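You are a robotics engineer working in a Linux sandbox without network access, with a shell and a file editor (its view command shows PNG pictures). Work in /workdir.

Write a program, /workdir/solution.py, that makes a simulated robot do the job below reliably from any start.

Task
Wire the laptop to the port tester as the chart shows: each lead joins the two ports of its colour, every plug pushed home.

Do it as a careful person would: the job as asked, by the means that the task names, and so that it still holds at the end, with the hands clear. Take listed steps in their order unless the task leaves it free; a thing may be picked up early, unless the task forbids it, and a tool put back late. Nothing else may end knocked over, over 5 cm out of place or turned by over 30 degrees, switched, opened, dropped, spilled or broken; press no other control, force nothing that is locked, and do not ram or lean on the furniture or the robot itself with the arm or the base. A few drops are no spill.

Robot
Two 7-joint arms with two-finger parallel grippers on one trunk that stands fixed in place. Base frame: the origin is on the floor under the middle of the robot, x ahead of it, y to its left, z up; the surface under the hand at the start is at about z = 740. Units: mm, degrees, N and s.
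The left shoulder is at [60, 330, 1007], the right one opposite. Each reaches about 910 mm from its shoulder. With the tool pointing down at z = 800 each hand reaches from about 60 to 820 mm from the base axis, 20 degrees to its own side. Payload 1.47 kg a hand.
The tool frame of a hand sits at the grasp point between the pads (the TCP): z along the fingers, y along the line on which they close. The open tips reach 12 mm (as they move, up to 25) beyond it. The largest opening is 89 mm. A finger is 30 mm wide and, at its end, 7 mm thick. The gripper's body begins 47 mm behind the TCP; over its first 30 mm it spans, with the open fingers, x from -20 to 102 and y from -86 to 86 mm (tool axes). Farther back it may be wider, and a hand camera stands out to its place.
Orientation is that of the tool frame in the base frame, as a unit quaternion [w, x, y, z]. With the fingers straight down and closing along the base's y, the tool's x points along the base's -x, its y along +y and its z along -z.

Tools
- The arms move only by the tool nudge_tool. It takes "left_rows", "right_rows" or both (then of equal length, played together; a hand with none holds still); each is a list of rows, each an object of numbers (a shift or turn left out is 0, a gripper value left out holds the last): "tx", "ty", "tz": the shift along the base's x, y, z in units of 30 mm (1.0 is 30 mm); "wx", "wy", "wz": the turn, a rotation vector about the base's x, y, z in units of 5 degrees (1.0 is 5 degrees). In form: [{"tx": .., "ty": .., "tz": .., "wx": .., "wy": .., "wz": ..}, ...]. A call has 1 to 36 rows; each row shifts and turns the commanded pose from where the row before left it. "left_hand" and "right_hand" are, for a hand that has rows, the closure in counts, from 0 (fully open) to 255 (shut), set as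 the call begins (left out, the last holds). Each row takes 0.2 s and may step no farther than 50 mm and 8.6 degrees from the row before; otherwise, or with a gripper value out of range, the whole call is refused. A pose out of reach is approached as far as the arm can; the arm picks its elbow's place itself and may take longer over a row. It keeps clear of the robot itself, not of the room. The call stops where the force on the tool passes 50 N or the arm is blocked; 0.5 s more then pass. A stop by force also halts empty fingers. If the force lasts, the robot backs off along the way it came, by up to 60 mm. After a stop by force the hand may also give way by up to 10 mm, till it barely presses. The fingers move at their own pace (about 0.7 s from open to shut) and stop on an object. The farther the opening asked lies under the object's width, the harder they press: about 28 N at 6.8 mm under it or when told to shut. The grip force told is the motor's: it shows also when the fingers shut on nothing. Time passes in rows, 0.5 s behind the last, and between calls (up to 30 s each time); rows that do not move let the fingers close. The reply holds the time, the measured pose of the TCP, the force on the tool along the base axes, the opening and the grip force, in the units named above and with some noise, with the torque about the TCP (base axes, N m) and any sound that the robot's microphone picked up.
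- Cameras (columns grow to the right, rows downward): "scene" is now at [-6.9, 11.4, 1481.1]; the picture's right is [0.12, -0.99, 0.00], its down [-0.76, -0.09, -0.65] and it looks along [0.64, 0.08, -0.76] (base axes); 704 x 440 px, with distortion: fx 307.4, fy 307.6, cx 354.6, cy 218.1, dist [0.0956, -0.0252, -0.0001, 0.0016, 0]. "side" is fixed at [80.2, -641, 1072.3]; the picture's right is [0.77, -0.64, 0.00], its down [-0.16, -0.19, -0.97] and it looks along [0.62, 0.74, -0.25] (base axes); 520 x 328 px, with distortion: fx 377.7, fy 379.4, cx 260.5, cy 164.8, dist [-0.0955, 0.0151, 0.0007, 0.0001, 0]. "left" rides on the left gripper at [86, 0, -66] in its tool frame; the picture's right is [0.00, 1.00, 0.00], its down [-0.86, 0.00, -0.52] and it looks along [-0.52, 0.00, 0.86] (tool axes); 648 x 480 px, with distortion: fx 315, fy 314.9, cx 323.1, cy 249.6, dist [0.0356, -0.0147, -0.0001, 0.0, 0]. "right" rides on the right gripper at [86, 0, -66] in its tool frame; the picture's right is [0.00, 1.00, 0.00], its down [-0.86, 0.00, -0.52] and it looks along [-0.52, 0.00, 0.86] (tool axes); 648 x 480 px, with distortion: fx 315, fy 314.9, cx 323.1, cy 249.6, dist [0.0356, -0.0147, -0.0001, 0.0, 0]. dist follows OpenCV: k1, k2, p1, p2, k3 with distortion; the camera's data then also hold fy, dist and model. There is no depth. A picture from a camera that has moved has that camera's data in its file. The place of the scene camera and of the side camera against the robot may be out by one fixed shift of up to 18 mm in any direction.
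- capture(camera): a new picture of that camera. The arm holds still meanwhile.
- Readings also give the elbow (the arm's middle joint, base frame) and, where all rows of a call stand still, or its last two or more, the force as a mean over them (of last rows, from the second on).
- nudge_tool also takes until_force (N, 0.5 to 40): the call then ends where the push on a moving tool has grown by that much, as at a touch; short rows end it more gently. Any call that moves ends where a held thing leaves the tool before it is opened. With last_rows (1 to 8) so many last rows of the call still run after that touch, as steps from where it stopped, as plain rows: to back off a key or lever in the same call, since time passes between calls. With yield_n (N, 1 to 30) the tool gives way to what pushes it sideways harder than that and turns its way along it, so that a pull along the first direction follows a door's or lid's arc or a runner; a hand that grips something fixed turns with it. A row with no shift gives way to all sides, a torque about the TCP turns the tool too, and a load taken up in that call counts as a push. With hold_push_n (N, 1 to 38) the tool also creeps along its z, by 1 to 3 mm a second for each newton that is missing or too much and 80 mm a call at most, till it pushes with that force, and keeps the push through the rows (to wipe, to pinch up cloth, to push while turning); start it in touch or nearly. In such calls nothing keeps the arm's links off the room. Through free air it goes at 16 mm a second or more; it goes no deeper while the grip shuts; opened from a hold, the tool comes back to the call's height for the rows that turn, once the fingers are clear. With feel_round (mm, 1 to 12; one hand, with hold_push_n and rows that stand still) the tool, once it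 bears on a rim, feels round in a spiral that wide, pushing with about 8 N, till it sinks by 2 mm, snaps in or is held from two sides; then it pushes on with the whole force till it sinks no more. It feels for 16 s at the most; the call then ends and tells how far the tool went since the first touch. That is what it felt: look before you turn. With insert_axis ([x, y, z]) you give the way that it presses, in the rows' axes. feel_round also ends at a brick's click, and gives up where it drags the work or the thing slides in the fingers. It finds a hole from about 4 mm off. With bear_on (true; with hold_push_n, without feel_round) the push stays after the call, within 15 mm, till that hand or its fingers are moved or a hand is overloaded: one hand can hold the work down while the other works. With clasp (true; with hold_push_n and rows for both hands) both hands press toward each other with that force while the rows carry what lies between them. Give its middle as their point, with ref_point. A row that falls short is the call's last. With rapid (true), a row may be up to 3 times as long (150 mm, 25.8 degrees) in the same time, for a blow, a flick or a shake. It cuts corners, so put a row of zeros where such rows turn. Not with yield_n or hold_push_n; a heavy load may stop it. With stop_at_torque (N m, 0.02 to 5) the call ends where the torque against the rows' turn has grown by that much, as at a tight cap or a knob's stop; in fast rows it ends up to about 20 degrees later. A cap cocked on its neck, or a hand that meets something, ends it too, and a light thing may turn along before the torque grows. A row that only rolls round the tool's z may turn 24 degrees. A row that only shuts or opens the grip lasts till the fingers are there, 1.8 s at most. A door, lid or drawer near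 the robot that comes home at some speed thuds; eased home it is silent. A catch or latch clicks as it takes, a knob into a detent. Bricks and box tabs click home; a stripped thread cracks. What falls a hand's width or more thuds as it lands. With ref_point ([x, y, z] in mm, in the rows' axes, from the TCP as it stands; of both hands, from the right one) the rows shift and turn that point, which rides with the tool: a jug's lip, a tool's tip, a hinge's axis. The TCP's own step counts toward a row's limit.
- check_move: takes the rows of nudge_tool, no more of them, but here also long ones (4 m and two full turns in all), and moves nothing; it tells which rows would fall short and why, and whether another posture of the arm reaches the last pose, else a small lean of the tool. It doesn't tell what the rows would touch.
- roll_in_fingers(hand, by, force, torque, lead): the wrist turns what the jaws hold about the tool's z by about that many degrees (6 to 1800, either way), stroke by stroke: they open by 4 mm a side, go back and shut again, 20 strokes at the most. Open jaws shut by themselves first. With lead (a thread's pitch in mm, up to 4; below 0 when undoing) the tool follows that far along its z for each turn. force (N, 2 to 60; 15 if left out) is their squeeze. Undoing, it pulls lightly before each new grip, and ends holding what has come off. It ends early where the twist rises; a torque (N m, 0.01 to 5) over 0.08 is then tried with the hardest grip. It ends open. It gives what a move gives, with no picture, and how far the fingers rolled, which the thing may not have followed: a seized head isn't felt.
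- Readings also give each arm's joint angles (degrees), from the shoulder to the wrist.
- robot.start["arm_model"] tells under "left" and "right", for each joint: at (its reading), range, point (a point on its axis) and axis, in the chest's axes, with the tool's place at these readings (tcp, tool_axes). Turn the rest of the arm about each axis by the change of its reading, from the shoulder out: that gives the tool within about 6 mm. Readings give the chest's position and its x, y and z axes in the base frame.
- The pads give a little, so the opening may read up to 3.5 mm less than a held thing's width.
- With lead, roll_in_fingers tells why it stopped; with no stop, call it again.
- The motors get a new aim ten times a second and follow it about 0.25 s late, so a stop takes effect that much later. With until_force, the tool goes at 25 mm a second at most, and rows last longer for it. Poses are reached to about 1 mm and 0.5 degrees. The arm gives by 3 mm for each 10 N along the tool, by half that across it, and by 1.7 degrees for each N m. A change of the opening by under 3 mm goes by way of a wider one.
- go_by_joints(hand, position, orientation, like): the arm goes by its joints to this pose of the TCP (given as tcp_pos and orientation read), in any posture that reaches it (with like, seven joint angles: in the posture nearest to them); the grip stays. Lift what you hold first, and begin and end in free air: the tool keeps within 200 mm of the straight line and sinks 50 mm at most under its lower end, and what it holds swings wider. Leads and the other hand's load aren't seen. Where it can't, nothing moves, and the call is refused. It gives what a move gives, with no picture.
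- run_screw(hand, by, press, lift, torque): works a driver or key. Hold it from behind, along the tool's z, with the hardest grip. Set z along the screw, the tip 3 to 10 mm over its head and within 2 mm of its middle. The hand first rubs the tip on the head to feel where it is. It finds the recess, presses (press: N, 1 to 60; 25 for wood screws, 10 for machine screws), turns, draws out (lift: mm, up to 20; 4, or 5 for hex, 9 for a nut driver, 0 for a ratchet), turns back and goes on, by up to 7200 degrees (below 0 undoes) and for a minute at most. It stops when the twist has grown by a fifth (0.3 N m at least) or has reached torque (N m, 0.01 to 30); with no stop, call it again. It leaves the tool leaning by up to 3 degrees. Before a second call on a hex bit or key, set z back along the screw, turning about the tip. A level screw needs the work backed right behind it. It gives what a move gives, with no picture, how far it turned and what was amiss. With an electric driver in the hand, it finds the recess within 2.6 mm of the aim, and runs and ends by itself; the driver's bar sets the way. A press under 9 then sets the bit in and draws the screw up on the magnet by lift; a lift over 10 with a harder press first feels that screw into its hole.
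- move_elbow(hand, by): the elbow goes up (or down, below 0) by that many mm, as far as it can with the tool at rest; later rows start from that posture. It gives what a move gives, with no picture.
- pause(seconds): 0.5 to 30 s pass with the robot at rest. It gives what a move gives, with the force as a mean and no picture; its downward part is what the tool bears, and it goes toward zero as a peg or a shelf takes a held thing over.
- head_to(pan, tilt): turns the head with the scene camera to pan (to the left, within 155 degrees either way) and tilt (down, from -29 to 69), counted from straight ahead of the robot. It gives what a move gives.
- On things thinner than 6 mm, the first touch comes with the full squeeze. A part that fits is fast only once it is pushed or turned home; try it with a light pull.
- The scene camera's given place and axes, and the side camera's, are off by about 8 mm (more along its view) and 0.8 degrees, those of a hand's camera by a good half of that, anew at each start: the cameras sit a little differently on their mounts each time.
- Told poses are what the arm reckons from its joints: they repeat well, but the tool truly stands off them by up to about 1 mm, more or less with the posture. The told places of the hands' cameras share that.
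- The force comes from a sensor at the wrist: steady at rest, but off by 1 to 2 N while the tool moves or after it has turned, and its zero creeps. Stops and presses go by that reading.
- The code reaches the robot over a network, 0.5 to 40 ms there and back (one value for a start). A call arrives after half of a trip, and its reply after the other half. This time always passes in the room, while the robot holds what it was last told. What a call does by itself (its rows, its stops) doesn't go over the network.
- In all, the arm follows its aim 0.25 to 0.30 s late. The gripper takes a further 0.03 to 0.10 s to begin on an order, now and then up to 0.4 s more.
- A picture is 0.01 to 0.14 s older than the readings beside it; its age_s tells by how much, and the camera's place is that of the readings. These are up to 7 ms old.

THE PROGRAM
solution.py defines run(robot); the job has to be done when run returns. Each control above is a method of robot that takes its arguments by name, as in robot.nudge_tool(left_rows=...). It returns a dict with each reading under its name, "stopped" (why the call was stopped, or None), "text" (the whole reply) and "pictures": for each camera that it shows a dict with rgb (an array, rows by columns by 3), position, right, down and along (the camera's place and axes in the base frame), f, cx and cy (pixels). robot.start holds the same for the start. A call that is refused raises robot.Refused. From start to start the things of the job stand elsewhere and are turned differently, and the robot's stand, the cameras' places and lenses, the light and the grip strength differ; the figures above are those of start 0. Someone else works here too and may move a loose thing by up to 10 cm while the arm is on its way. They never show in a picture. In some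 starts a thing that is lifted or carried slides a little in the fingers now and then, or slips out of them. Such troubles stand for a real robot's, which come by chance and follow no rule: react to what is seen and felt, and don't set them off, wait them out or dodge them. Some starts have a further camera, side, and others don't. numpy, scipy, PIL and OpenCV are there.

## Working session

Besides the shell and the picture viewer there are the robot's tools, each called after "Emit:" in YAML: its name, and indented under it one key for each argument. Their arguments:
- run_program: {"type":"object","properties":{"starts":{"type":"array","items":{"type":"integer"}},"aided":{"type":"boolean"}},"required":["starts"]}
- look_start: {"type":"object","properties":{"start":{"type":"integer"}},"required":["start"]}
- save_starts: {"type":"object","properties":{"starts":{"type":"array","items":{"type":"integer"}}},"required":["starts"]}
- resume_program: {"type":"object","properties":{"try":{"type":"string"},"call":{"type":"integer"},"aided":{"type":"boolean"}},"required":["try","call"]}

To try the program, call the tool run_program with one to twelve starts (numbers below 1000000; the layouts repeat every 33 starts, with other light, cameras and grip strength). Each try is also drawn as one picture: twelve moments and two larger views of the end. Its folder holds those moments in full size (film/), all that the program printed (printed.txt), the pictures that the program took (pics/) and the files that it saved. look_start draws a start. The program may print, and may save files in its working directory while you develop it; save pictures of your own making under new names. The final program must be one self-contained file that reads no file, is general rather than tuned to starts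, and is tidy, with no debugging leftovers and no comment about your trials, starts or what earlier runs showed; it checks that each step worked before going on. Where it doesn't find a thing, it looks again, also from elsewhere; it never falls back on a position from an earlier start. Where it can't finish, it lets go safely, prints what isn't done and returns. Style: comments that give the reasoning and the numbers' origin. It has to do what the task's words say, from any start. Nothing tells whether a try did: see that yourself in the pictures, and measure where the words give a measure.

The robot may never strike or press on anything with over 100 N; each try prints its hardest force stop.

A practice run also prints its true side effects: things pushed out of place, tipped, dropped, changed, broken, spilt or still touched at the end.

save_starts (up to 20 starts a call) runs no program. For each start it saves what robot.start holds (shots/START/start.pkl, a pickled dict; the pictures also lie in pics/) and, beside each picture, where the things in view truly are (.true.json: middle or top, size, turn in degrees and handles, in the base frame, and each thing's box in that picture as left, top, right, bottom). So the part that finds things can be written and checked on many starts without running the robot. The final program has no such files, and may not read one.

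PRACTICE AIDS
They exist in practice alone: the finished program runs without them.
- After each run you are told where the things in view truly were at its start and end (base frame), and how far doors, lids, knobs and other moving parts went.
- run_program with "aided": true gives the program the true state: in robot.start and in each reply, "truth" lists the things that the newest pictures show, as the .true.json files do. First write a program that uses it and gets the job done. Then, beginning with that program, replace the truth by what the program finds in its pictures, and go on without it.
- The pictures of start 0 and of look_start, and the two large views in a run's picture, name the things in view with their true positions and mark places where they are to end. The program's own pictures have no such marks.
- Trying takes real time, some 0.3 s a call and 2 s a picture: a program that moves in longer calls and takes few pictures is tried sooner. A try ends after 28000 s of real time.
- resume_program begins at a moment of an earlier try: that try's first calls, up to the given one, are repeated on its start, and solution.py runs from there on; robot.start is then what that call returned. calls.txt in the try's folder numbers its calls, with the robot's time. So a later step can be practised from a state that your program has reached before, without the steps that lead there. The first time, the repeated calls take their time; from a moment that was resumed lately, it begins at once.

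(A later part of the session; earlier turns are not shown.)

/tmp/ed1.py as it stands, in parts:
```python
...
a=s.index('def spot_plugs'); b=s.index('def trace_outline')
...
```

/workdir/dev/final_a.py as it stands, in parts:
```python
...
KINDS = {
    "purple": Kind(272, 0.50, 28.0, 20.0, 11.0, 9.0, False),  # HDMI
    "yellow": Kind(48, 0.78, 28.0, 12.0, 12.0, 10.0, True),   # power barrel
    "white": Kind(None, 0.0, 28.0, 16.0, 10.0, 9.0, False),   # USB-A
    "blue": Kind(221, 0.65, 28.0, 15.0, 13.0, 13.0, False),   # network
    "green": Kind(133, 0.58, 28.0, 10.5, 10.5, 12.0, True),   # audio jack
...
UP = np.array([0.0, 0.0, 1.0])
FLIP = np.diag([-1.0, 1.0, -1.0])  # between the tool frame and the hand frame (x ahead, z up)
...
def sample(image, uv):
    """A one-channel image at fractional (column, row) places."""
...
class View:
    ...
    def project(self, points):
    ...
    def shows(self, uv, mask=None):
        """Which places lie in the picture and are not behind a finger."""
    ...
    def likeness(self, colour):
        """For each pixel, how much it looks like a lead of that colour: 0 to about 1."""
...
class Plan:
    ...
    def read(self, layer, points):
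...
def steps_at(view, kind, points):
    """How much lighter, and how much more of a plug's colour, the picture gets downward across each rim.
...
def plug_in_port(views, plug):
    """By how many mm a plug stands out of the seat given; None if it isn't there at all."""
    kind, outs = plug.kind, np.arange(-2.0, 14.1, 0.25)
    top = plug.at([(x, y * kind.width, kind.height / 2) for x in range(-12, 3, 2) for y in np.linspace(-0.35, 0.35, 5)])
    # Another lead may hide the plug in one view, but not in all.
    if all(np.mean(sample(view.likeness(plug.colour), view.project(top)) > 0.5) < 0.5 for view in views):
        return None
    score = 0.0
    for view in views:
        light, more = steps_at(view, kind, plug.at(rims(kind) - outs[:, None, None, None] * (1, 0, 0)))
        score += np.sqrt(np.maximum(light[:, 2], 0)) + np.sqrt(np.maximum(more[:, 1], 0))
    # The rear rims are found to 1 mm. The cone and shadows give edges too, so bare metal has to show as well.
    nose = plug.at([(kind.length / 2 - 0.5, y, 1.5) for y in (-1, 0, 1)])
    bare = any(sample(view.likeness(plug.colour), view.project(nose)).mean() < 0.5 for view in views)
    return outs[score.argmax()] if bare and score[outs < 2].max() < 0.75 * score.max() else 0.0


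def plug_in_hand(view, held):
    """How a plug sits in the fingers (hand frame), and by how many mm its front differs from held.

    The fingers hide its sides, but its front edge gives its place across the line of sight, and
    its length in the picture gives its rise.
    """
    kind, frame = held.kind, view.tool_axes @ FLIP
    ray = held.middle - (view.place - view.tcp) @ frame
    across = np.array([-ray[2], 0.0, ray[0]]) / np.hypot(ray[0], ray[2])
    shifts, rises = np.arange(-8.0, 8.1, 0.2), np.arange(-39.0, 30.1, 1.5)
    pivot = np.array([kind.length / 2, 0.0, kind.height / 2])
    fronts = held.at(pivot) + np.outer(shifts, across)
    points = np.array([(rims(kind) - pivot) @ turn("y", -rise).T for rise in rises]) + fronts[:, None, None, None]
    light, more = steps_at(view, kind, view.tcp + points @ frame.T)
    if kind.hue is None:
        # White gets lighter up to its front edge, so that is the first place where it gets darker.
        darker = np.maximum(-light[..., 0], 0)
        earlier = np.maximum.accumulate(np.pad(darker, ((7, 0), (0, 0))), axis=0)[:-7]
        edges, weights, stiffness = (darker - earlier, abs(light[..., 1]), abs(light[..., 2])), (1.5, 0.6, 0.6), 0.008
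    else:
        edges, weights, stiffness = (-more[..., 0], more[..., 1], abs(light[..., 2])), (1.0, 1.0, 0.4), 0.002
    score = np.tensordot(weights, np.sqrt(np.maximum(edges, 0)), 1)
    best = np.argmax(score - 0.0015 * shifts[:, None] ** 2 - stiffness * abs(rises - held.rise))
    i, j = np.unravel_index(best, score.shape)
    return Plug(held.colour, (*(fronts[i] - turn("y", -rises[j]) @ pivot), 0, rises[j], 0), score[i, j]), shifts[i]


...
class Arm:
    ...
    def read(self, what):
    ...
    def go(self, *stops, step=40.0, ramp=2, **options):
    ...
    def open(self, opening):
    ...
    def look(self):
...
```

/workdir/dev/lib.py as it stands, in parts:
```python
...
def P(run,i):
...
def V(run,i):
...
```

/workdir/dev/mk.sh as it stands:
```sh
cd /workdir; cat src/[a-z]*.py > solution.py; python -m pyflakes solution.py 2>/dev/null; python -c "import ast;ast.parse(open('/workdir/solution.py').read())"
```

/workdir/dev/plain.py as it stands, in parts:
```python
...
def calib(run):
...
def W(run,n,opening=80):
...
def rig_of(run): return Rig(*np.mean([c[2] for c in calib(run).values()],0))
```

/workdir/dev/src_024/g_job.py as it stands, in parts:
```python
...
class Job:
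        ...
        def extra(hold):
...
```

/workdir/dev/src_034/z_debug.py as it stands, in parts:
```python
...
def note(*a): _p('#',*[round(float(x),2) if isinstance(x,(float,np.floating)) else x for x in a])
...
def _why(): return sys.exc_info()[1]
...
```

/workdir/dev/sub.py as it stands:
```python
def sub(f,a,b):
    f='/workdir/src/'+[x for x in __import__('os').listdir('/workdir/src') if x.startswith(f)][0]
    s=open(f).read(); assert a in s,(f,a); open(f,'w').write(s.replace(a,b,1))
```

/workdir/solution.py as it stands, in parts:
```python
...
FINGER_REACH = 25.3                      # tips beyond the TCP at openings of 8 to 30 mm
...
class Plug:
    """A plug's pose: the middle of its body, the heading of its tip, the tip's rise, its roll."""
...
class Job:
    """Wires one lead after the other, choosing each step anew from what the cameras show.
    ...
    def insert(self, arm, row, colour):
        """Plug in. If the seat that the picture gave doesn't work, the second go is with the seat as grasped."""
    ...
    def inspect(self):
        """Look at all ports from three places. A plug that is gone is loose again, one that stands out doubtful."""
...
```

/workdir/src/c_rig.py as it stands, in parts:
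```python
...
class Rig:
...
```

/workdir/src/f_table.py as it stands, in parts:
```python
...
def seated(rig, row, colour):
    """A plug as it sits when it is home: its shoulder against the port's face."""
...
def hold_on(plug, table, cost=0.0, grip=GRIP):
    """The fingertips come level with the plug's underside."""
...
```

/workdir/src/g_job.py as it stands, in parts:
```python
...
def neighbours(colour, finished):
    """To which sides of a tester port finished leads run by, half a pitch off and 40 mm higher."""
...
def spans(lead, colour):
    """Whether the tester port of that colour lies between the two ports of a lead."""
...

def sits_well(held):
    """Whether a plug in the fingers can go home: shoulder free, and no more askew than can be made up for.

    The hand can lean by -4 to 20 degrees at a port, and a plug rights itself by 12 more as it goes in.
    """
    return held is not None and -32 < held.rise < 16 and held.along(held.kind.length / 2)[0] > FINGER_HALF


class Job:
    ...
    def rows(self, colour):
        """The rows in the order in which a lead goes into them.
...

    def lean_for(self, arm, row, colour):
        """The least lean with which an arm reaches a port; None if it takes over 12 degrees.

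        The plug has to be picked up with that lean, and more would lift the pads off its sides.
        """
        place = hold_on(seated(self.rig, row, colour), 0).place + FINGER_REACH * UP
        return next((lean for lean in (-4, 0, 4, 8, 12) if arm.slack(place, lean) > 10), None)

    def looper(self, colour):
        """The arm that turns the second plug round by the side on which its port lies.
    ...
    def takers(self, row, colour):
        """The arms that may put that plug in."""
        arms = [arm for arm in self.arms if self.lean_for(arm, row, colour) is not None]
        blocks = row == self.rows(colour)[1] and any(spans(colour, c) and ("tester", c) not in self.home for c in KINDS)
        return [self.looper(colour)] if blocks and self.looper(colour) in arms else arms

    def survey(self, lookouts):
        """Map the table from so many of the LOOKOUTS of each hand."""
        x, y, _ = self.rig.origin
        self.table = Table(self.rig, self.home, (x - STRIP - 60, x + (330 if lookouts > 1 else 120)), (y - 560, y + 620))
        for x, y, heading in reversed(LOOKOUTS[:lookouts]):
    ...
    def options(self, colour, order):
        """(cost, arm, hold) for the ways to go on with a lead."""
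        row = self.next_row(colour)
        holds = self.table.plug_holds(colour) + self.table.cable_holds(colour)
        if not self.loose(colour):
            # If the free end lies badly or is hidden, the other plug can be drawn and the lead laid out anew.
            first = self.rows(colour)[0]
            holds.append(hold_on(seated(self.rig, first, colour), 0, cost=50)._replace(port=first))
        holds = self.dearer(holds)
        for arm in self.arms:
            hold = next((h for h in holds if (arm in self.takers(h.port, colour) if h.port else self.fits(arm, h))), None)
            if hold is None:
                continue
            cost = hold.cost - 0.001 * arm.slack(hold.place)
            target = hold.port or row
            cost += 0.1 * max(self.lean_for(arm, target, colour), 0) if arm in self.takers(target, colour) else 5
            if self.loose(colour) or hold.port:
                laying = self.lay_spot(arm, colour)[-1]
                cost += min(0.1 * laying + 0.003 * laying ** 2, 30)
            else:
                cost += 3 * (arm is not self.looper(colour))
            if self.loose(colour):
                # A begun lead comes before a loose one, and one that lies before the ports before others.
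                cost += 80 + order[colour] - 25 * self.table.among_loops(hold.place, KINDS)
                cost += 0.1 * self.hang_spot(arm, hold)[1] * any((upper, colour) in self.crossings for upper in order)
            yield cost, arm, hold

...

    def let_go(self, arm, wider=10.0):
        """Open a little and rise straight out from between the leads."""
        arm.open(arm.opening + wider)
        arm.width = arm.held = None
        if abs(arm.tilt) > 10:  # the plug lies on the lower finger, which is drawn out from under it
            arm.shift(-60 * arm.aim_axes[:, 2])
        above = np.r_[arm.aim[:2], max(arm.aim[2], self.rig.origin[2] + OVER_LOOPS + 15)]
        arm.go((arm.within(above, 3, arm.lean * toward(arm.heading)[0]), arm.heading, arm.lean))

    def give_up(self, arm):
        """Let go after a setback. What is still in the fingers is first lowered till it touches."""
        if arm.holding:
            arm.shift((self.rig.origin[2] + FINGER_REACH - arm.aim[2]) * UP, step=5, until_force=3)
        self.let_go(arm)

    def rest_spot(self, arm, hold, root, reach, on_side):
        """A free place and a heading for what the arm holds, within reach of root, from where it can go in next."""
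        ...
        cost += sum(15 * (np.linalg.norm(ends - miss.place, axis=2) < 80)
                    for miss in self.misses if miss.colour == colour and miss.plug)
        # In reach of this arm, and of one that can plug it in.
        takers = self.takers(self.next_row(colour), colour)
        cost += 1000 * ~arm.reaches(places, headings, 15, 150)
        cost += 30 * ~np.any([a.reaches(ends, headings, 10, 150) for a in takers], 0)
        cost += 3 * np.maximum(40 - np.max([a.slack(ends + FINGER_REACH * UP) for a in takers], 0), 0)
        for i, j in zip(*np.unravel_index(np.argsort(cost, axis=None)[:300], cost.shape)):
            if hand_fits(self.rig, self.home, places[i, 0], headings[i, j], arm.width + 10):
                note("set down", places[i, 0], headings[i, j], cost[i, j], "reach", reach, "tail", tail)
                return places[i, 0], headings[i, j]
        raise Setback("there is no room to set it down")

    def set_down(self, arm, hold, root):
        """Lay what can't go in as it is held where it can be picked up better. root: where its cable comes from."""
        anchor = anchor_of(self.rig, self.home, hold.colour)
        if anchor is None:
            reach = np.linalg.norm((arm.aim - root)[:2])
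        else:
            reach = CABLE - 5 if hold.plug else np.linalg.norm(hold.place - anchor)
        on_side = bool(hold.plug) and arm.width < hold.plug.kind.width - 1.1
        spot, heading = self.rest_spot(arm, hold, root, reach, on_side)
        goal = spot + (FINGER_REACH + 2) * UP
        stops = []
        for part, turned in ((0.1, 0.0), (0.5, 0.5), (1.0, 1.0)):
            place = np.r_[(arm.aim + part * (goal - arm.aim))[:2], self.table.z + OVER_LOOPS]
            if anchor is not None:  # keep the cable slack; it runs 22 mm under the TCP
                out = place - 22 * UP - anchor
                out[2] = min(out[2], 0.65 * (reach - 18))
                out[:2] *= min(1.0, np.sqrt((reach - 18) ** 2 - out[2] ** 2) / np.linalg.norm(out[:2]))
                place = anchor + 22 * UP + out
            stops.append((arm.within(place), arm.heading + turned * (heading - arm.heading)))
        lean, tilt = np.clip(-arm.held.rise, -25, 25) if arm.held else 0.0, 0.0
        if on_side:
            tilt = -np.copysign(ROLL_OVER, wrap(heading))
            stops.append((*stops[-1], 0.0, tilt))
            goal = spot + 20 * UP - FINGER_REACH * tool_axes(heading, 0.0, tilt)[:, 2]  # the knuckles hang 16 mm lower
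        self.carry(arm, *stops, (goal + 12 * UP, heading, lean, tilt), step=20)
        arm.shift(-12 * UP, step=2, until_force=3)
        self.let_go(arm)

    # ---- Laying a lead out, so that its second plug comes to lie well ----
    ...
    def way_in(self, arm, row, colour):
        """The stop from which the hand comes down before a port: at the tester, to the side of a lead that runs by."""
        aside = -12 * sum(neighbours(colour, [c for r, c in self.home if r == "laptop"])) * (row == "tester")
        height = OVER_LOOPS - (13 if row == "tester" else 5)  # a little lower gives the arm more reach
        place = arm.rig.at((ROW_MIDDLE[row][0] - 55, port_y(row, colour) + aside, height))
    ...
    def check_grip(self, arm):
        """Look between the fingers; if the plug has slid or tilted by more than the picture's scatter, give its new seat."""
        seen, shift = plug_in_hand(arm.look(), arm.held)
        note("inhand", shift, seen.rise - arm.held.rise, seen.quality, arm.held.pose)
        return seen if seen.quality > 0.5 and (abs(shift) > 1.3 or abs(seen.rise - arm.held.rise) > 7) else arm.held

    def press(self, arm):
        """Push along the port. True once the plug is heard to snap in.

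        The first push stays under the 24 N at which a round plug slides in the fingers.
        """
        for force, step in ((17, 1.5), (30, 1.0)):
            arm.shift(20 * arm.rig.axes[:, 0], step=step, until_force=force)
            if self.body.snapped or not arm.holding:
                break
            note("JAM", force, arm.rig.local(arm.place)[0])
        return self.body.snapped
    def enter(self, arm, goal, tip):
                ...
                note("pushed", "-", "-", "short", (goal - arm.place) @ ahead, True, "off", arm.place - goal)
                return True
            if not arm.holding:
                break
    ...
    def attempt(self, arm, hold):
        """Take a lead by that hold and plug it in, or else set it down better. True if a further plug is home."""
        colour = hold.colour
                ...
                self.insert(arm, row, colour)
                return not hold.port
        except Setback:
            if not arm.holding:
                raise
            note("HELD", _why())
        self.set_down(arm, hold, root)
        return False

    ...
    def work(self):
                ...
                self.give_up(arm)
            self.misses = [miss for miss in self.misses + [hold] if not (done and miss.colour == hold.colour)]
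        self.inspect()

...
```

```bash
cd /workdir && python - <<'E'
exec(open('/workdir/dev/sub.py').read())
sub('d','''for x in range(-12, 3, 2) for y in np.linspace(-0.35, 0.35, 5)])
    # Another lead may hide the plug in one view, but not in all.
    if all(np.mean(sample(view.likeness(plug.colour), view.project(top)) > 0.5) < 0.5 for view in views):
        return None
''','''for x in range(-12, 9, 2) for y in np.linspace(-0.35, 0.35, 5)])
    views = [view for view in views if view.shows(view.project(top)).all()] or views
    # Other leads may hide a part of the plug in each view, but not the same part in all.
    # An empty port's patch shows behind a third of these points.
    if np.any([sample(view.likeness(plug.colour), view.project(top)) > 0.5 for view in views], 0).mean() < 0.55:
        return None
''')
sub('d','''def plug_in_hand(view, held):''','''def plug_in_hand(views, held):''')
sub('d','''    its length in the picture gives its rise.
    """
    kind, frame = held.kind, view.tool_axes @ FLIP
    ray = held.middle - (view.place - view.tcp) @ frame
''','''    its length in the picture gives its rise. An edge counts only as far as all the views have it.
    """
    kind, frame = held.kind, views[0].tool_axes @ FLIP
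    ray = held.middle - (views[0].place - views[0].tcp) @ frame
''')
sub('d','''    light, more = steps_at(view, kind, view.tcp + points @ frame.T)
    if kind.hue is None:
        # White gets''','''    steps = [steps_at(view, kind, view.tcp + points @ (view.tool_axes @ FLIP).T) for view in views]
    light, more = np.clip(0.0, np.min(steps, 0), np.max(steps, 0))
    if kind.hue is None:
        # White gets''')
sub('g','''        """Look between the fingers; if the plug has slid or tilted by more than the picture's scatter, give its new seat."""
        seen, shift = plug_in_hand(arm.look(), arm.held)
        note("inhand", shift, seen.rise - arm.held.rise, seen.quality, arm.held.pose)
        return seen if seen.quality > 0.5 and (abs(shift) > 1.3 or abs(seen.rise - arm.held.rise) > 7) else arm.held
''','''        """Look between the fingers; if the plug has slid or tilted by more than the picture's scatter, give its new seat.

        An edge behind the plug can look like its front, so a second look, from 6 mm higher, has to agree.
        """
        views = []
        for again in (False, True):
            if again:
                arm.shift(6 * UP, step=3, rest=1)
            views.append(arm.look())
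            seen, shift = plug_in_hand(views, arm.held)
            note("inhand", shift, seen.rise - arm.held.rise, seen.quality, arm.held.pose)
            if seen.quality < 0.5 or abs(shift) < 1.3 and abs(seen.rise - arm.held.rise) < 7:
                return arm.held
        return seen
''')
sub('g','''        """The arms that may put that plug in."""
        arms = [arm for arm in self.arms if self.lean_for(arm, row, colour) is not None]
        blocks = row == self.rows(colour)[1] and any(spans(colour, c) and ("tester", c) not in self.home for c in KINDS)
        return [self.looper(colour)] if blocks and self.looper(colour) in arms else arms
''','''        """The arms that may put that plug in.

        No loop is twisted before an empty port, nor where leads on both sides would press it before its own.
        """
        arms = [arm for arm in self.arms if self.lean_for(arm, row, colour) is not None]
        blocks = any(spans(colour, other) and ("tester", other) not in self.home for other in KINDS)
        blocks |= row == "tester" and len(self.beside(colour)) > 1
        return [self.looper(colour)] if blocks and row == self.rows(colour)[1] and self.looper(colour) in arms else arms
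''')
sub('g','''    def lean_for(self, arm, row, colour):''','''    def beside(self, colour):
        return neighbours(colour, [other for row, other in self.home if row == "laptop"])

    def lean_for(self, arm, row, colour):''')
sub('g','''sum(neighbours(colour, [c for r, c in self.home if r == "laptop"]))''','''sum(self.beside(colour))''')
sub('g','''            # If the free end lies badly or is hidden, the other plug can be drawn and the lead laid out anew.
            first = self.rows(colour)[0]
            holds.append(hold_on(seated(self.rig, first, colour), 0, cost=50)._replace(port=first))
''','''            # If the free end lies badly or is hidden, the other plug can be drawn and the lead laid out anew.
            # That also takes out any twist, so after three misses it comes before dragging the cable about.
            first = self.rows(colour)[0]
            cost = 50 - 10 * sum(miss.colour == colour and not miss.port for miss in self.misses)
            holds.append(hold_on(seated(self.rig, first, colour), 0, cost)._replace(port=first))
''')
sub('g','''True if a further plug is home."""''','''True if it went in."""''')
sub('g','''                return not hold.port
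''','''                return True
''')
sub('g','''            self.misses = [miss for miss in self.misses + [hold] if not (done and miss.colour == hold.colour)]
''','''            # Drawing a plug always counts as a miss, so that it isn't done without end.
            self.misses = [miss for miss in self.misses + [hold] if miss.port or not (done and miss.colour == hold.colour)]
''')
sub('g','''        except Setback:
            self.let_go(arm, 7.0)
''','''        except Setback:
            if arm.opening < 5:  # the fingers have met no more than a cable, so it lies under its port
                self.home.remove((row, colour))
                del self.doubtful[row, colour]
            self.let_go(arm, 7.0)
''')
sub('g','''arm.width + 10):
                note("set down"''','''arm.width + release(hold)):
                note("set down"''')
sub('g','''        arm.shift(-12 * UP, step=2, until_force=3)
        self.let_go(arm)
''','''        arm.shift(-12 * UP, step=2, until_force=3)
        self.let_go(arm, release(hold))
''')
sub('g','''step=5, until_force=3)
        self.let_go(arm)
''','''step=5, until_force=3)
        self.let_go(arm, 10.0)
        arm.open(60.0)  # so that no bend of a cable stays wedged between them
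''')
sub('g','def let_go(self, arm, wider=10.0):','def let_go(self, arm, wider):')
sub('g','"""Open a little and rise straight out from between the leads."""','"""Open by so much and rise straight out from between the leads."""')
sub('g','''def sits_well(held):''','''def release(hold):
    """How much wider the fingers open to let go. A bend in a cable springs open and would stay wedged in less."""
    return 10.0 if hold.plug else 45.0


def sits_well(held):''')
E
grep -n "plug_in_hand" -r dev/*.py | head; cat > /tmp/c.py <<'E'
exec(open('/workdir/dev/plain.py').read())
R=pickle.load(open('/tmp/insp3.pkl','rb'))+pickle.load(open('/tmp/insp4.pkl','rb'))
import itertools
for (run,last),g in itertools.groupby(R,key=lambda r:(r[0],tuple(r[1]))):
    if run.startswith('034'): vs=[W(run,n) for n in last]; rig=rig_of(run)
    else:
        vs=[V(run,i) for i in last]; rig=Rig(*np.mean([a[2] for a in P(run,last[-1])['state']['arms']],0))
    for r in g:
        o=plug_in_port(vs,seated(rig,r[2],r[3])); exp=r[4] and not r[5]
        if (o is not None)!=exp or o: print(run,last[0],r[2],r[3],exp,o)
E
python /tmp/c.py
```

```text
dev/final_a.py:566:def plug_in_hand(view, held):
dev/final_a.py:1515:        seen, shift = plug_in_hand(arm.look(), arm.held)
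dev/h3.py:9:            v=V(c['run'],c['pics'][k]); p0=Plug(col,(-c['off'][0],0,-c['off'][2],0,0,0)); p,s=plug_in_hand(v,p0); r.append('%.1f,%.0f,q%.2f'%(s,p.rise,p.quality))
012_start24 192 tester white True None
```

```bash
cd /workdir && grep -n "inspect" runs/012_start24/log.txt; cat runs/012_start24/printed.txt | tail -2; python dev/mont.py a 3 1.3 crop=100,0,490,260 runs/012_start24/p19{2,3,4}.pkl
```

```text
883:# inspect
11 home
```

View /workdir/view/a.png

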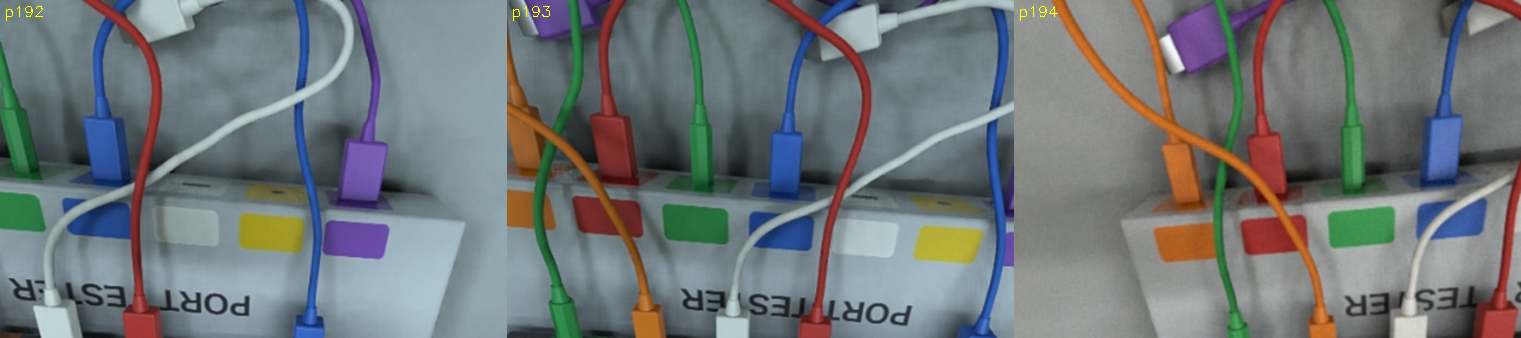

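```bash
cd /workdir && cat > dev/rp.py <<'E'
# rp.py run call 'row:colour,...' [extra.py]: debug build that resumes a final-build run
exec(open('/workdir/dev/plain.py').read())
run,call=sys.argv[1],int(sys.argv[2]); c=calib(run)
home=[(dict(T='tester',L='laptop')[r],h.split(':')[0]) for h in sys.argv[3].split(',') for r in h.split(':')[1]]
s=dict(home=home,twisted={k:False for k in KINDS},arms=[(c[a][0].tolist(),c[a][1].tolist(),list(map(float,c[a][2]))) for a in('left','right')],call=call)
os.system('sh /workdir/dev/mk.sh')
open('/workdir/solution.py','a').write('\n_RESUME=%r\n'%s+''.join(open(f).read() for f in sys.argv[4:]))
E
cat > /tmp/x.py <<'E'
_work=Job.work
def _w(j):
    a=j.arms[0]; a.width=a.opening; a.held=Plug('white',(6,0,-FINGER_REACH+5-0.7,0,-a.lean,0))
    try: j.insert(a,'laptop','white')
    except Setback: note('SETBACK',_why())
    j.inspect()
Job.work=_w
E
python dev/rp.py 034_start144 261 yellow:TL,green:TL,purple:TL,blue:TL,white:T /tmp/x.py
```

```text
(no output)
```

Emit:
resume_program:
  try: "034_start144"
  call: 261
  aided: true

```text
start 144: the program ran to its end; ended at 559 s after 16 calls; force stops 0; side effects: none; picture: runs/035_start144/film.png
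truly, at the start (base frame, mm): yellow lead middle [639.0, -193.0, 743.0]; yellow plug middle [790.0, -205.0, 746.0], turned -95.0 degrees; yellow plug middle [487.0, -182.0, 746.0], turned -94.0 degrees; blue lead middle [675.0, 508.0, 743.0]; blue plug middle [828.0, 504.0, 746.0], turned -91.0 degrees; blue plug middle [521.0, 509.0, 746.0], turned -91.0 degrees; purple lead middle [618.0, 310.0, 743.0]; purple plug middle [769.0, 317.0, 745.0], turned -87.0 degrees; purple plug middle [466.0, 300.0, 745.0], turned -87.0 degrees; red lead middle [671.0, -309.0, 743.0]; red plug middle [822.0, -300.0, 745.0], turned -87.0 degrees; red plug middle [520.0, -318.0, 745.0], turned -87.0 degrees; white lead middle [714.0, 411.0, 743.0]; white plug middle [865.0, 415.0, 745.0], turned -89.0 degrees; white plug middle [562.0, 409.0, 745.0], turned -89.0 degrees; orange lead middle [739.0, -135.0, 743.0]
truly, at the end (base frame, mm): yellow lead middle [562.0, 219.0, 771.0]; yellow plug middle [597.0, 173.0, 766.0], turned -90.0 degrees; yellow plug middle [677.0, 236.0, 806.0], turned 90.0 degrees; blue lead middle [562.0, 149.0, 782.0]; blue plug middle [599.0, 89.0, 766.0], turned -90.0 degrees; blue plug middle [679.0, 194.0, 806.0], turned 90.0 degrees; purple lead middle [572.0, 206.0, 788.0]; purple plug middle [676.0, 152.0, 806.0], turned -90.0 degrees; purple plug middle [596.0, 215.0, 766.0], turned 90.0 degrees; red lead middle [671.0, -309.0, 743.0]; red plug middle [822.0, -300.0, 745.0], turned -87.0 degrees; red plug middle [520.0, -318.0, 745.0], turned -87.0 degrees; white lead middle [566.0, 115.0, 792.0]; white plug middle [676.0, 68.0, 806.0], turned -90.0 degrees; white plug middle [597.0, 131.0, 766.0], turned 90.0 degrees; orange lead middle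 [739.0, -135.0, 743.0]
Not done: the red plug is not in the tester; the red plug is not in the laptop; the orange plug is not in the tester; the orange plug is not in the laptop
```

```bash
cd /workdir && cut -c1-200 runs/035*/log.txt | head -40
```

```text
  pic p001 left
# inhand 5.2 -0.69 0.75 [  6.     0.   -21.     0.     0.69   0.  ]
    >c263 t538 r610 l [637.7  67.5 834.5] h0 e [-0.1  0.2  0.2] [-0.1  0.   0. ] F [1.5, -1.0, -1.2] w 15.8 [   5   43   27   81  -20   61 -144] 
  pic p002 left
# inhand 2.4 -5.19 0.36 [  6.     0.   -21.     0.     0.69   0.  ]
    >c265 t539 r614 l [655.8  66.3 827.1] h-0 e [ 0.4  0.4 -0.2] [ 0.2 -0.1  0.1] F [1.4, -0.9, -0.9] w 15.8 [   6   48   26   75  -21   63 -145] 
    >c266 t542 r620 l [674.9  66.3 827. ] h-0 e [-7.   0.4  0.4] [ 0.2  0.1 -0. ] F [3.1, -0.4, -0.8] w 15.8 [   7   50   26   70  -21   65 -146] stopped in row 11 (left hand): touch
# contact - - short 0.92 tip 9.0 off [-0.92  0.48  0.33]
    >c267 t545 r626 l [687.9  66.7 827.4] h-0 e [-14.3   0.1   0. ] [-0.5  0.2  0.1] F [-1.0, 0.6, 0.0] w 15.8 [   8   52   26   68  -21   66 -147] heard: snap | stopped in row 11 (left hand): touch
# pushed - - short -4.78 True off [4.78 0.58 0.33]
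    >c268 t546 r627 l [673.1  66.8 827.4] h-0 e [ 0.5 -0.   0. ] [ 0. -0. -0.] F [-1.4, 1.0, 0.2] w 15.8 [   8   52   26   67  -21   66 -147] 
    >c269 t547 r628 l [673.2  66.8 827.4] h-0 e [ 0.3 -0.4 -0.7] [-0.  -0.2 -0.2] F [-0.2, 0.2, 0.2] w 22.8 [   8   52   26   68  -21   66 -147] 
    >c270 t548 r630 l [673.3  66.7 890. ] h-0 e [ 0.4 -0.  -0.9] [ 0.3 -0.2 -0.1] F [-0.1, 0.4, -0.2] w 22.8 [   8   48   26   62  -20   74 -148] 
    >c271 t550 r631 l [643.9 183.3 920. ] h5 e [ 0.3 -0.5 -0.2] [ 0.  -0.2 -0.3] F [-0.2, 0.4, -0.3] w 79.9 [  -7   30   28   87  -15   66 -152] 
  pic p003 left
    >c273 t552 r634 l [643.7  98.3 920. ] h5 e [ 0.3 -0.2  0. ] [ 0.1 -0.2 -0.3] F [-0.3, 0.5, -0.1] w 79.9 [   2   36   28   78  -18   70 -144] 
  pic p004 left
    >c275 t553 r636 l [643.5  13.3 920. ] h5 e [-0.3 -0.7 -0.5] [ 0.1 -0.2 -0.3] F [0.0, 0.4, 0.2] w 79.9 [  13   45   28   63  -20   76 -137] 
  pic p005 left
# inspect {}
    >c277 t559 r643 l [ 400.  560. 1020.] h160 e [ 0.2 -0.2 -0.4] [0.2 0.2 0.1] F [-2.9, 2.5, 1.4] w 79.9 [-31 -13  -3 122  -1  71 -53] 
```

```bash
cd /workdir && sh dev/mk.sh && echo '_DROP=0.004' >> solution.py
```

```text
(no output)
```

Emit:
run_program:
  starts: [45,50,72,37,42,48,55,58]
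  aided: true

```text
start 45: the program ran to its end; ended at 972 s after 478 calls; force stops 0; side effects: none; picture: runs/036_start45/film.png
truly, at the start (base frame, mm): yellow lead middle [639.0, -193.0, 743.0]; yellow plug middle [790.0, -205.0, 746.0], turned -95.0 degrees; yellow plug middle [487.0, -182.0, 746.0], turned -94.0 degrees; blue lead middle [675.0, 508.0, 743.0]; blue plug middle [828.0, 504.0, 746.0], turned -91.0 degrees; blue plug middle [521.0, 509.0, 746.0], turned -91.0 degrees; purple lead middle [618.0, 310.0, 743.0]; purple plug middle [769.0, 317.0, 745.0], turned -87.0 degrees; purple plug middle [466.0, 300.0, 745.0], turned -87.0 degrees; red lead middle [671.0, -309.0, 743.0]; red plug middle [822.0, -300.0, 745.0], turned -87.0 degrees; red plug middle [520.0, -318.0, 745.0], turned -87.0 degrees; white lead middle [714.0, 411.0, 743.0]; white plug middle [865.0, 415.0, 745.0], turned -89.0 degrees; white plug middle [562.0, 409.0, 745.0], turned -89.0 degrees; orange lead middle [739.0, -135.0, 743.0]
truly, at the end (base frame, mm): yellow lead middle [562.0, 219.0, 771.0]; yellow plug middle [597.0, 173.0, 766.0], turned -91.0 degrees; yellow plug middle [677.0, 236.0, 806.0], turned 90.0 degrees; blue lead middle [564.0, 152.0, 778.0]; blue plug middle [679.0, 194.0, 806.0], turned 90.0 degrees; blue plug middle [598.0, 89.0, 766.0], turned -90.0 degrees; purple lead middle [575.0, 208.0, 786.0]; purple plug middle [676.0, 152.0, 806.0], turned -90.0 degrees; purple plug middle [596.0, 214.0, 766.0], turned 91.0 degrees; red lead middle [567.0, 77.0, 774.0]; red plug middle [676.0, 110.0, 806.0], turned -91.0 degrees; red plug middle [596.0, 5.0, 765.0], turned 90.0 degrees; white lead middle [567.0, 78.0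, 768.0]; white plug middle [676.0, 68.0, 806.0], turned -89.0 degrees; white plug middle [596.0, 130.0, 766.0], turned 91.0 degrees; orange lead middle [569.0, -25.0, 789.0]
All seven leads are wired, every plug home.

start 50: the program ran to its end; ended at 1061 s after 545 calls; force stops 0; side effects: none; picture: runs/036_start50/film.png
truly, at the start (base frame, mm): yellow lead middle [723.0, -303.0, 743.0]; yellow plug middle [874.0, -286.0, 746.0], turned -84.0 degrees; yellow plug middle [573.0, -320.0, 746.0], turned -84.0 degrees; blue lead middle [693.0, 342.0, 745.0]; blue plug middle [841.0, 384.0, 747.0], turned -71.0 degrees; blue plug middle [543.0, 308.0, 746.0], turned -80.0 degrees; purple lead middle [715.0, 247.0, 743.0]; purple plug middle [866.0, 238.0, 745.0], turned -93.0 degrees; purple plug middle [564.0, 254.0, 745.0], turned -95.0 degrees; red lead middle [653.0, -360.0, 743.0]; red plug middle [803.0, -381.0, 745.0], turned -98.0 degrees; red plug middle [503.0, -339.0, 745.0], turned -98.0 degrees; white lead middle [735.0, 365.0, 743.0]; white plug middle [872.0, 301.0, 745.0], turned -110.0 degrees; white plug middle [599.0, 434.0, 745.0], turned -111.0 degrees; orange lead middle [643.0, -200.0, 743.0]
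truly, at the end (base frame, mm): yellow lead middle [562.0, 118.0, 770.0]; yellow plug middle [597.0, 73.0, 766.0], turned -90.0 degrees; yellow plug middle [677.0, 136.0, 806.0], turned 90.0 degrees; blue lead middle [566.0, 52.0, 767.0]; blue plug middle [598.0, -11.0, 765.0], turned -90.0 degrees; blue plug middle [678.0, 94.0, 806.0], turned 90.0 degrees; purple lead middle [564.0, 96.0, 799.0]; purple plug middle [676.0, 52.0, 807.0], turned 90.0 degrees; purple plug middle [596.0, 115.0, 766.0], turned -90.0 degrees; red lead middle [568.0, -23.0, 770.0]; red plug middle [676.0, 10.0, 805.0], turned -90.0 degrees; red plug middle [596.0, -95.0, 766.0], turned 90.0 degrees; white lead middle [563.0, -17.0, 772.0]; white plug middle [676.0, -32.0, 806.0], turned -90.0 degrees; white plug middle [596.0, 31.0, 766.0], turned 90.0 degrees; orange lead middle [572.0, -84.0, 773.0]
All seven leads are wired, every plug home.

start 72: the program ran to its end; ended at 965 s after 489 calls; force stops 0; side effects: none; picture: runs/036_start72/film.png
truly, at the start (base frame, mm): yellow lead middle [675.0, -316.0, 743.0]; yellow plug middle [826.0, -306.0, 746.0], turned -86.0 degrees; yellow plug middle [523.0, -325.0, 746.0], turned -86.0 degrees; blue lead middle [723.0, 256.0, 743.0]; blue plug middle [876.0, 251.0, 746.0], turned -91.0 degrees; blue plug middle [569.0, 257.0, 746.0], turned -91.0 degrees; purple lead middle [607.0, 209.0, 743.0]; purple plug middle [757.0, 195.0, 745.0], turned -94.0 degrees; purple plug middle [455.0, 218.0, 745.0], turned -94.0 degrees; red lead middle [605.0, -390.0, 743.0]; red plug middle [757.0, -383.0, 745.0], turned -88.0 degrees; red plug middle [454.0, -396.0, 745.0], turned -88.0 degrees; white lead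 middle [640.0, 352.0, 743.0]; white plug middle [779.0, 293.0, 745.0], turned -113.0 degrees; white plug middle [501.0, 413.0, 745.0], turned -113.0 degrees; orange lead middle [627.0, -177.0, 743.0]
truly, at the end (base frame, mm): yellow lead middle [563.0, 118.0, 768.0]; yellow plug middle [597.0, 73.0, 766.0], turned -90.0 degrees; yellow plug middle [677.0, 136.0, 806.0], turned 90.0 degrees; blue lead middle [567.0, 52.0, 767.0]; blue plug middle [598.0, -11.0, 766.0], turned -90.0 degrees; blue plug middle [679.0, 94.0, 806.0], turned 90.0 degrees; purple lead middle [569.0, 102.0, 792.0]; purple plug middle [676.0, 52.0, 806.0], turned -90.0 degrees; purple plug middle [596.0, 115.0, 766.0], turned 90.0 degrees; red lead middle [567.0, -24.0, 771.0]; red plug middle [676.0, 10.0, 806.0], turned -90.0 degrees; red plug middle [596.0, -95.0, 766.0], turned 90.0 degrees; white lead middle [563.0, -18.0, 774.0]; white plug middle [676.0, -32.0, 806.0], turned -89.0 degrees; white plug middle [597.0, 31.0, 766.0], turned 90.0 degrees; orange lead middle [571.0, -86.0, 772.0]
All seven leads are wired, every plug home.

start 37: the program ran to its end; ended at 831 s after 406 calls; force stops 0; side effects: none; picture: runs/036_start37/film.png
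truly, at the start (base frame, mm): yellow lead middle [623.0, -317.0, 744.0]; yellow plug middle [769.0, -356.0, 746.0], turned -101.0 degrees; yellow plug middle [479.0, -272.0, 746.0], turned -104.0 degrees; blue lead middle [623.0, 290.0, 743.0]; blue plug middle [776.0, 278.0, 746.0], turned -94.0 degrees; blue plug middle [470.0, 299.0, 746.0], turned -94.0 degrees; purple lead middle [599.0, 147.0, 744.0]; purple plug middle [744.0, 110.0, 746.0], turned -110.0 degrees; purple plug middle [449.0, 157.0, 745.0], turned -91.0 degrees; red lead middle [652.0, -411.0, 743.0]; red plug middle [804.0, -404.0, 745.0], turned -87.0 degrees; red plug middle [501.0, -419.0, 745.0], turned -87.0 degrees; white lead middle [705.0, 136.0, 743.0]; white plug middle [849.0, 179.0, 745.0], turned -77.0 degrees; white plug middle [559.0, 94.0, 745.0], turned -74.0 degrees; orange lead middle [634.0, -315.0, 743.0]
truly, at the end (base frame, mm): yellow lead middle [564.0, 19.0, 768.0]; yellow plug middle [596.0, -27.0, 766.0], turned -90.0 degrees; yellow plug middle [677.0, 36.0, 806.0], turned 90.0 degrees; blue lead middle [568.0, -52.0, 769.0]; blue plug middle [598.0, -111.0, 766.0], turned -90.0 degrees; blue plug middle [679.0, -6.0, 806.0], turned 90.0 degrees; purple lead middle [564.0, -26.0, 767.0]; purple plug middle [676.0, -48.0, 806.0], turned -90.0 degrees; purple plug middle [596.0, 15.0, 766.0], turned 90.0 degrees; red lead middle [567.0, -122.0, 773.0]; red plug middle [676.0, -90.0, 806.0], turned -90.0 degrees; red plug middle [596.0, -195.0, 766.0], turned 90.0 degrees; white lead middle [566.0, -112.0, 769.0]; white plug middle [676.0, -132.0, 807.0], turned -90.0 degrees; white plug middle [596.0, -69.0, 766.0], turned 90.0 degrees; orange lead middle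 [573.0, -230.0, 782.0]
All seven leads are wired, every plug home.

start 42: the program ran to its end; ended at 1111 s after 569 calls; force stops 0; side effects: none; picture: runs/036_start42/film.png
truly, at the start (base frame, mm): yellow lead middle [647.0, -309.0, 743.0]; yellow plug middle [796.0, -337.0, 746.0], turned -97.0 degrees; yellow plug middle [498.0, -287.0, 746.0], turned -92.0 degrees; blue lead middle [708.0, 406.0, 743.0]; blue plug middle [860.0, 384.0, 746.0], turned -98.0 degrees; blue plug middle [555.0, 425.0, 746.0], turned -98.0 degrees; purple lead middle [637.0, 234.0, 743.0]; purple plug middle [784.0, 272.0, 745.0], turned -75.0 degrees; purple plug middle [491.0, 192.0, 745.0], turned -75.0 degrees; red lead middle [612.0, -319.0, 744.0]; red plug middle [759.0, -283.0, 745.0], turned -79.0 degrees; red plug middle [466.0, -344.0, 745.0], turned -89.0 degrees; white lead middle [599.0, 300.0, 743.0]; white plug middle [743.0, 348.0, 745.0], turned -72.0 degrees; white plug middle [455.0, 255.0, 745.0], turned -72.0 degrees; orange lead middle [732.0, -308.0, 744.0]
truly, at the end (base frame, mm): yellow lead middle [565.0, 118.0, 767.0]; yellow plug middle [597.0, 73.0, 766.0], turned -90.0 degrees; yellow plug middle [677.0, 136.0, 806.0], turned 90.0 degrees; blue lead middle [567.0, 53.0, 767.0]; blue plug middle [599.0, -11.0, 766.0], turned -90.0 degrees; blue plug middle [678.0, 94.0, 806.0], turned 90.0 degrees; purple lead middle [567.0, 100.0, 791.0]; purple plug middle [596.0, 115.0, 766.0], turned 90.0 degrees; purple plug middle [676.0, 52.0, 806.0], turned -90.0 degrees; red lead middle [568.0, -23.0, 771.0]; red plug middle [676.0, 10.0, 806.0], turned -90.0 degrees; red plug middle [596.0, -95.0, 766.0], turned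 90.0 degrees; white lead middle [563.0, -17.0, 773.0]; white plug middle [676.0, -32.0, 806.0], turned -90.0 degrees; white plug middle [597.0, 31.0, 766.0], turned 90.0 degrees; orange lead middle [563.0, -111.0, 778.0]
All seven leads are wired, every plug home.

start 48: the program ran to its end; ended at 1003 s after 493 calls; force stops 0; side effects: none; picture: runs/036_start48/film.png
truly, at the start (base frame, mm): yellow lead middle [612.0, -326.0, 743.0]; yellow plug middle [764.0, -334.0, 746.0], turned -93.0 degrees; yellow plug middle [461.0, -318.0, 746.0], turned -93.0 degrees; blue lead middle [716.0, 382.0, 743.0]; blue plug middle [862.0, 334.0, 746.0], turned -108.0 degrees; blue plug middle [569.0, 427.0, 746.0], turned -108.0 degrees; purple lead middle [626.0, 201.0, 743.0]; purple plug middle [777.0, 215.0, 745.0], turned -84.0 degrees; purple plug middle [475.0, 184.0, 745.0], turned -84.0 degrees; red lead middle [731.0, -325.0, 743.0]; red plug middle [872.0, -270.0, 745.0], turned -69.0 degrees; red plug middle [590.0, -380.0, 745.0], turned -69.0 degrees; white lead middle [644.0, 341.0, 743.0]; white plug middle [794.0, 326.0, 745.0], turned -96.0 degrees; white plug middle [493.0, 359.0, 745.0], turned -96.0 degrees; orange lead middle [626.0, -248.0, 743.0]
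truly, at the end (base frame, mm): yellow lead middle [566.0, 130.0, 788.0]; yellow plug middle [596.0, 73.0, 767.0], turned -86.0 degrees; yellow plug middle [677.0, 136.0, 807.0], turned 89.0 degrees; blue lead middle [570.0, 52.0, 766.0]; blue plug middle [598.0, -11.0, 766.0], turned -90.0 degrees; blue plug middle [678.0, 94.0, 806.0], turned 90.0 degrees; purple lead middle [563.0, 73.0, 770.0]; purple plug middle [677.0, 52.0, 806.0], turned -90.0 degrees; purple plug middle [596.0, 115.0, 766.0], turned 90.0 degrees; red lead middle [565.0, -46.0, 789.0]; red plug middle [676.0, 10.0, 806.0], turned -90.0 degrees; red plug middle [596.0, -95.0, 767.0], turned 89.0 degrees; white lead middle [563.0, -10.0, 778.0]; white plug middle [596.0, 31.0, 766.0], turned -90.0 degrees; white plug middle [676.0, -32.0, 807.0], turned 90.0 degrees; orange lead middle [564.0, -94.0, 771.0]
All seven leads are wired, every plug home.

start 55: the program ran to its end; ended at 923 s after 443 calls; force stops 0; side effects: none; picture: runs/036_start55/film.png
truly, at the start (base frame, mm): yellow lead middle [685.0, -405.0, 743.0]; yellow plug middle [827.0, -460.0, 746.0], turned -113.0 degrees; yellow plug middle [547.0, -342.0, 746.0], turned -120.0 degrees; blue lead middle [629.0, 241.0, 743.0]; blue plug middle [781.0, 266.0, 746.0], turned -80.0 degrees; blue plug middle [479.0, 213.0, 746.0], turned -80.0 degrees; purple lead middle [615.0, 39.0, 743.0]; purple plug middle [766.0, 48.0, 745.0], turned -86.0 degrees; purple plug middle [464.0, 26.0, 745.0], turned -86.0 degrees; red lead middle [703.0, -546.0, 743.0]; red plug middle [848.0, -590.0, 745.0], turned -107.0 degrees; red plug middle [558.0, -503.0, 745.0], turned -107.0 degrees; white lead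 middle [682.0, 145.0, 743.0]; white plug middle [833.0, 140.0, 745.0], turned -92.0 degrees; white plug middle [531.0, 153.0, 745.0], turned -92.0 degrees; orange lead middle [605.0, -437.0, 744.0]
truly, at the end (base frame, mm): yellow lead middle [564.0, -82.0, 767.0]; yellow plug middle [597.0, -127.0, 766.0], turned -90.0 degrees; yellow plug middle [677.0, -64.0, 806.0], turned 90.0 degrees; blue lead middle [565.0, -149.0, 770.0]; blue plug middle [598.0, -211.0, 766.0], turned -90.0 degrees; blue plug middle [678.0, -106.0, 806.0], turned 90.0 degrees; purple lead middle [569.0, -134.0, 779.0]; purple plug middle [676.0, -148.0, 807.0], turned -90.0 degrees; purple plug middle [596.0, -85.0, 765.0], turned 90.0 degrees; red lead middle [575.0, -250.0, 773.0]; red plug middle [596.0, -295.0, 766.0], turned -91.0 degrees; red plug middle [676.0, -190.0, 806.0], turned 90.0 degrees; white lead middle [564.0, -212.0, 773.0]; white plug middle [676.0, -232.0, 806.0], turned -90.0 degrees; white plug middle [596.0, -169.0, 766.0], turned 90.0 degrees; orange lead middle [568.0, -326.0, 789.0]
All seven leads are wired, every plug home.

start 58: the program ran to its end; ended at 1368 s after 711 calls; force stops 0; side effects: green test lead laptop on the floor; picture: runs/036_start58/film.png
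truly, at the start (base frame, mm): yellow lead middle [619.0, -380.0, 743.0]; yellow plug middle [768.0, -407.0, 746.0], turned -100.0 degrees; yellow plug middle [470.0, -353.0, 746.0], turned -100.0 degrees; blue lead middle [668.0, 307.0, 743.0]; blue plug middle [818.0, 276.0, 747.0], turned -100.0 degrees; blue plug middle [517.0, 336.0, 746.0], turned -101.0 degrees; purple lead middle [674.0, 144.0, 743.0]; purple plug middle [825.0, 136.0, 745.0], turned -92.0 degrees; purple plug middle [522.0, 147.0, 745.0], turned -92.0 degrees; red lead middle [690.0, -479.0, 743.0]; red plug middle [838.0, -446.0, 745.0], turned -77.0 degrees; red plug middle [543.0, -513.0, 745.0], turned -77.0 degrees; white lead middle [739.0, 280.0, 743.0]; white plug middle [889.0, 298.0, 745.0], turned -84.0 degrees; white plug middle [588.0, 265.0, 745.0], turned -84.0 degrees; orange lead middle [591.0, -297.0, 743.0]
truly, at the end (base frame, mm): yellow lead middle [564.0, 18.0, 767.0]; yellow plug middle [597.0, -27.0, 766.0], turned -90.0 degrees; yellow plug middle [677.0, 36.0, 806.0], turned 90.0 degrees; blue lead middle [566.0, -50.0, 770.0]; blue plug middle [598.0, -111.0, 767.0], turned -90.0 degrees; blue plug middle [678.0, -6.0, 806.0], turned 90.0 degrees; purple lead middle [568.0, -33.0, 777.0]; purple plug middle [676.0, -48.0, 806.0], turned -88.0 degrees; purple plug middle [596.0, 15.0, 766.0], turned 90.0 degrees; red lead middle [574.0, -120.0, 773.0]; red plug middle [676.0, -90.0, 805.0], turned -90.0 degrees; red plug middle [596.0, -195.0, 766.0], turned 90.0 degrees; white lead middle [542.0, -94.0, 766.0]; white plug middle [596.0, -69.0, 765.0], turned -91.0 degrees; white plug middle [585.0, -182.0, 748.0], turned -26.0 degrees; orange lead middle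 [568.0, -225.0, 792.0]
Not done: the white plug is not in the laptop; the green plug is not in the tester; the green plug is not in the laptop
```

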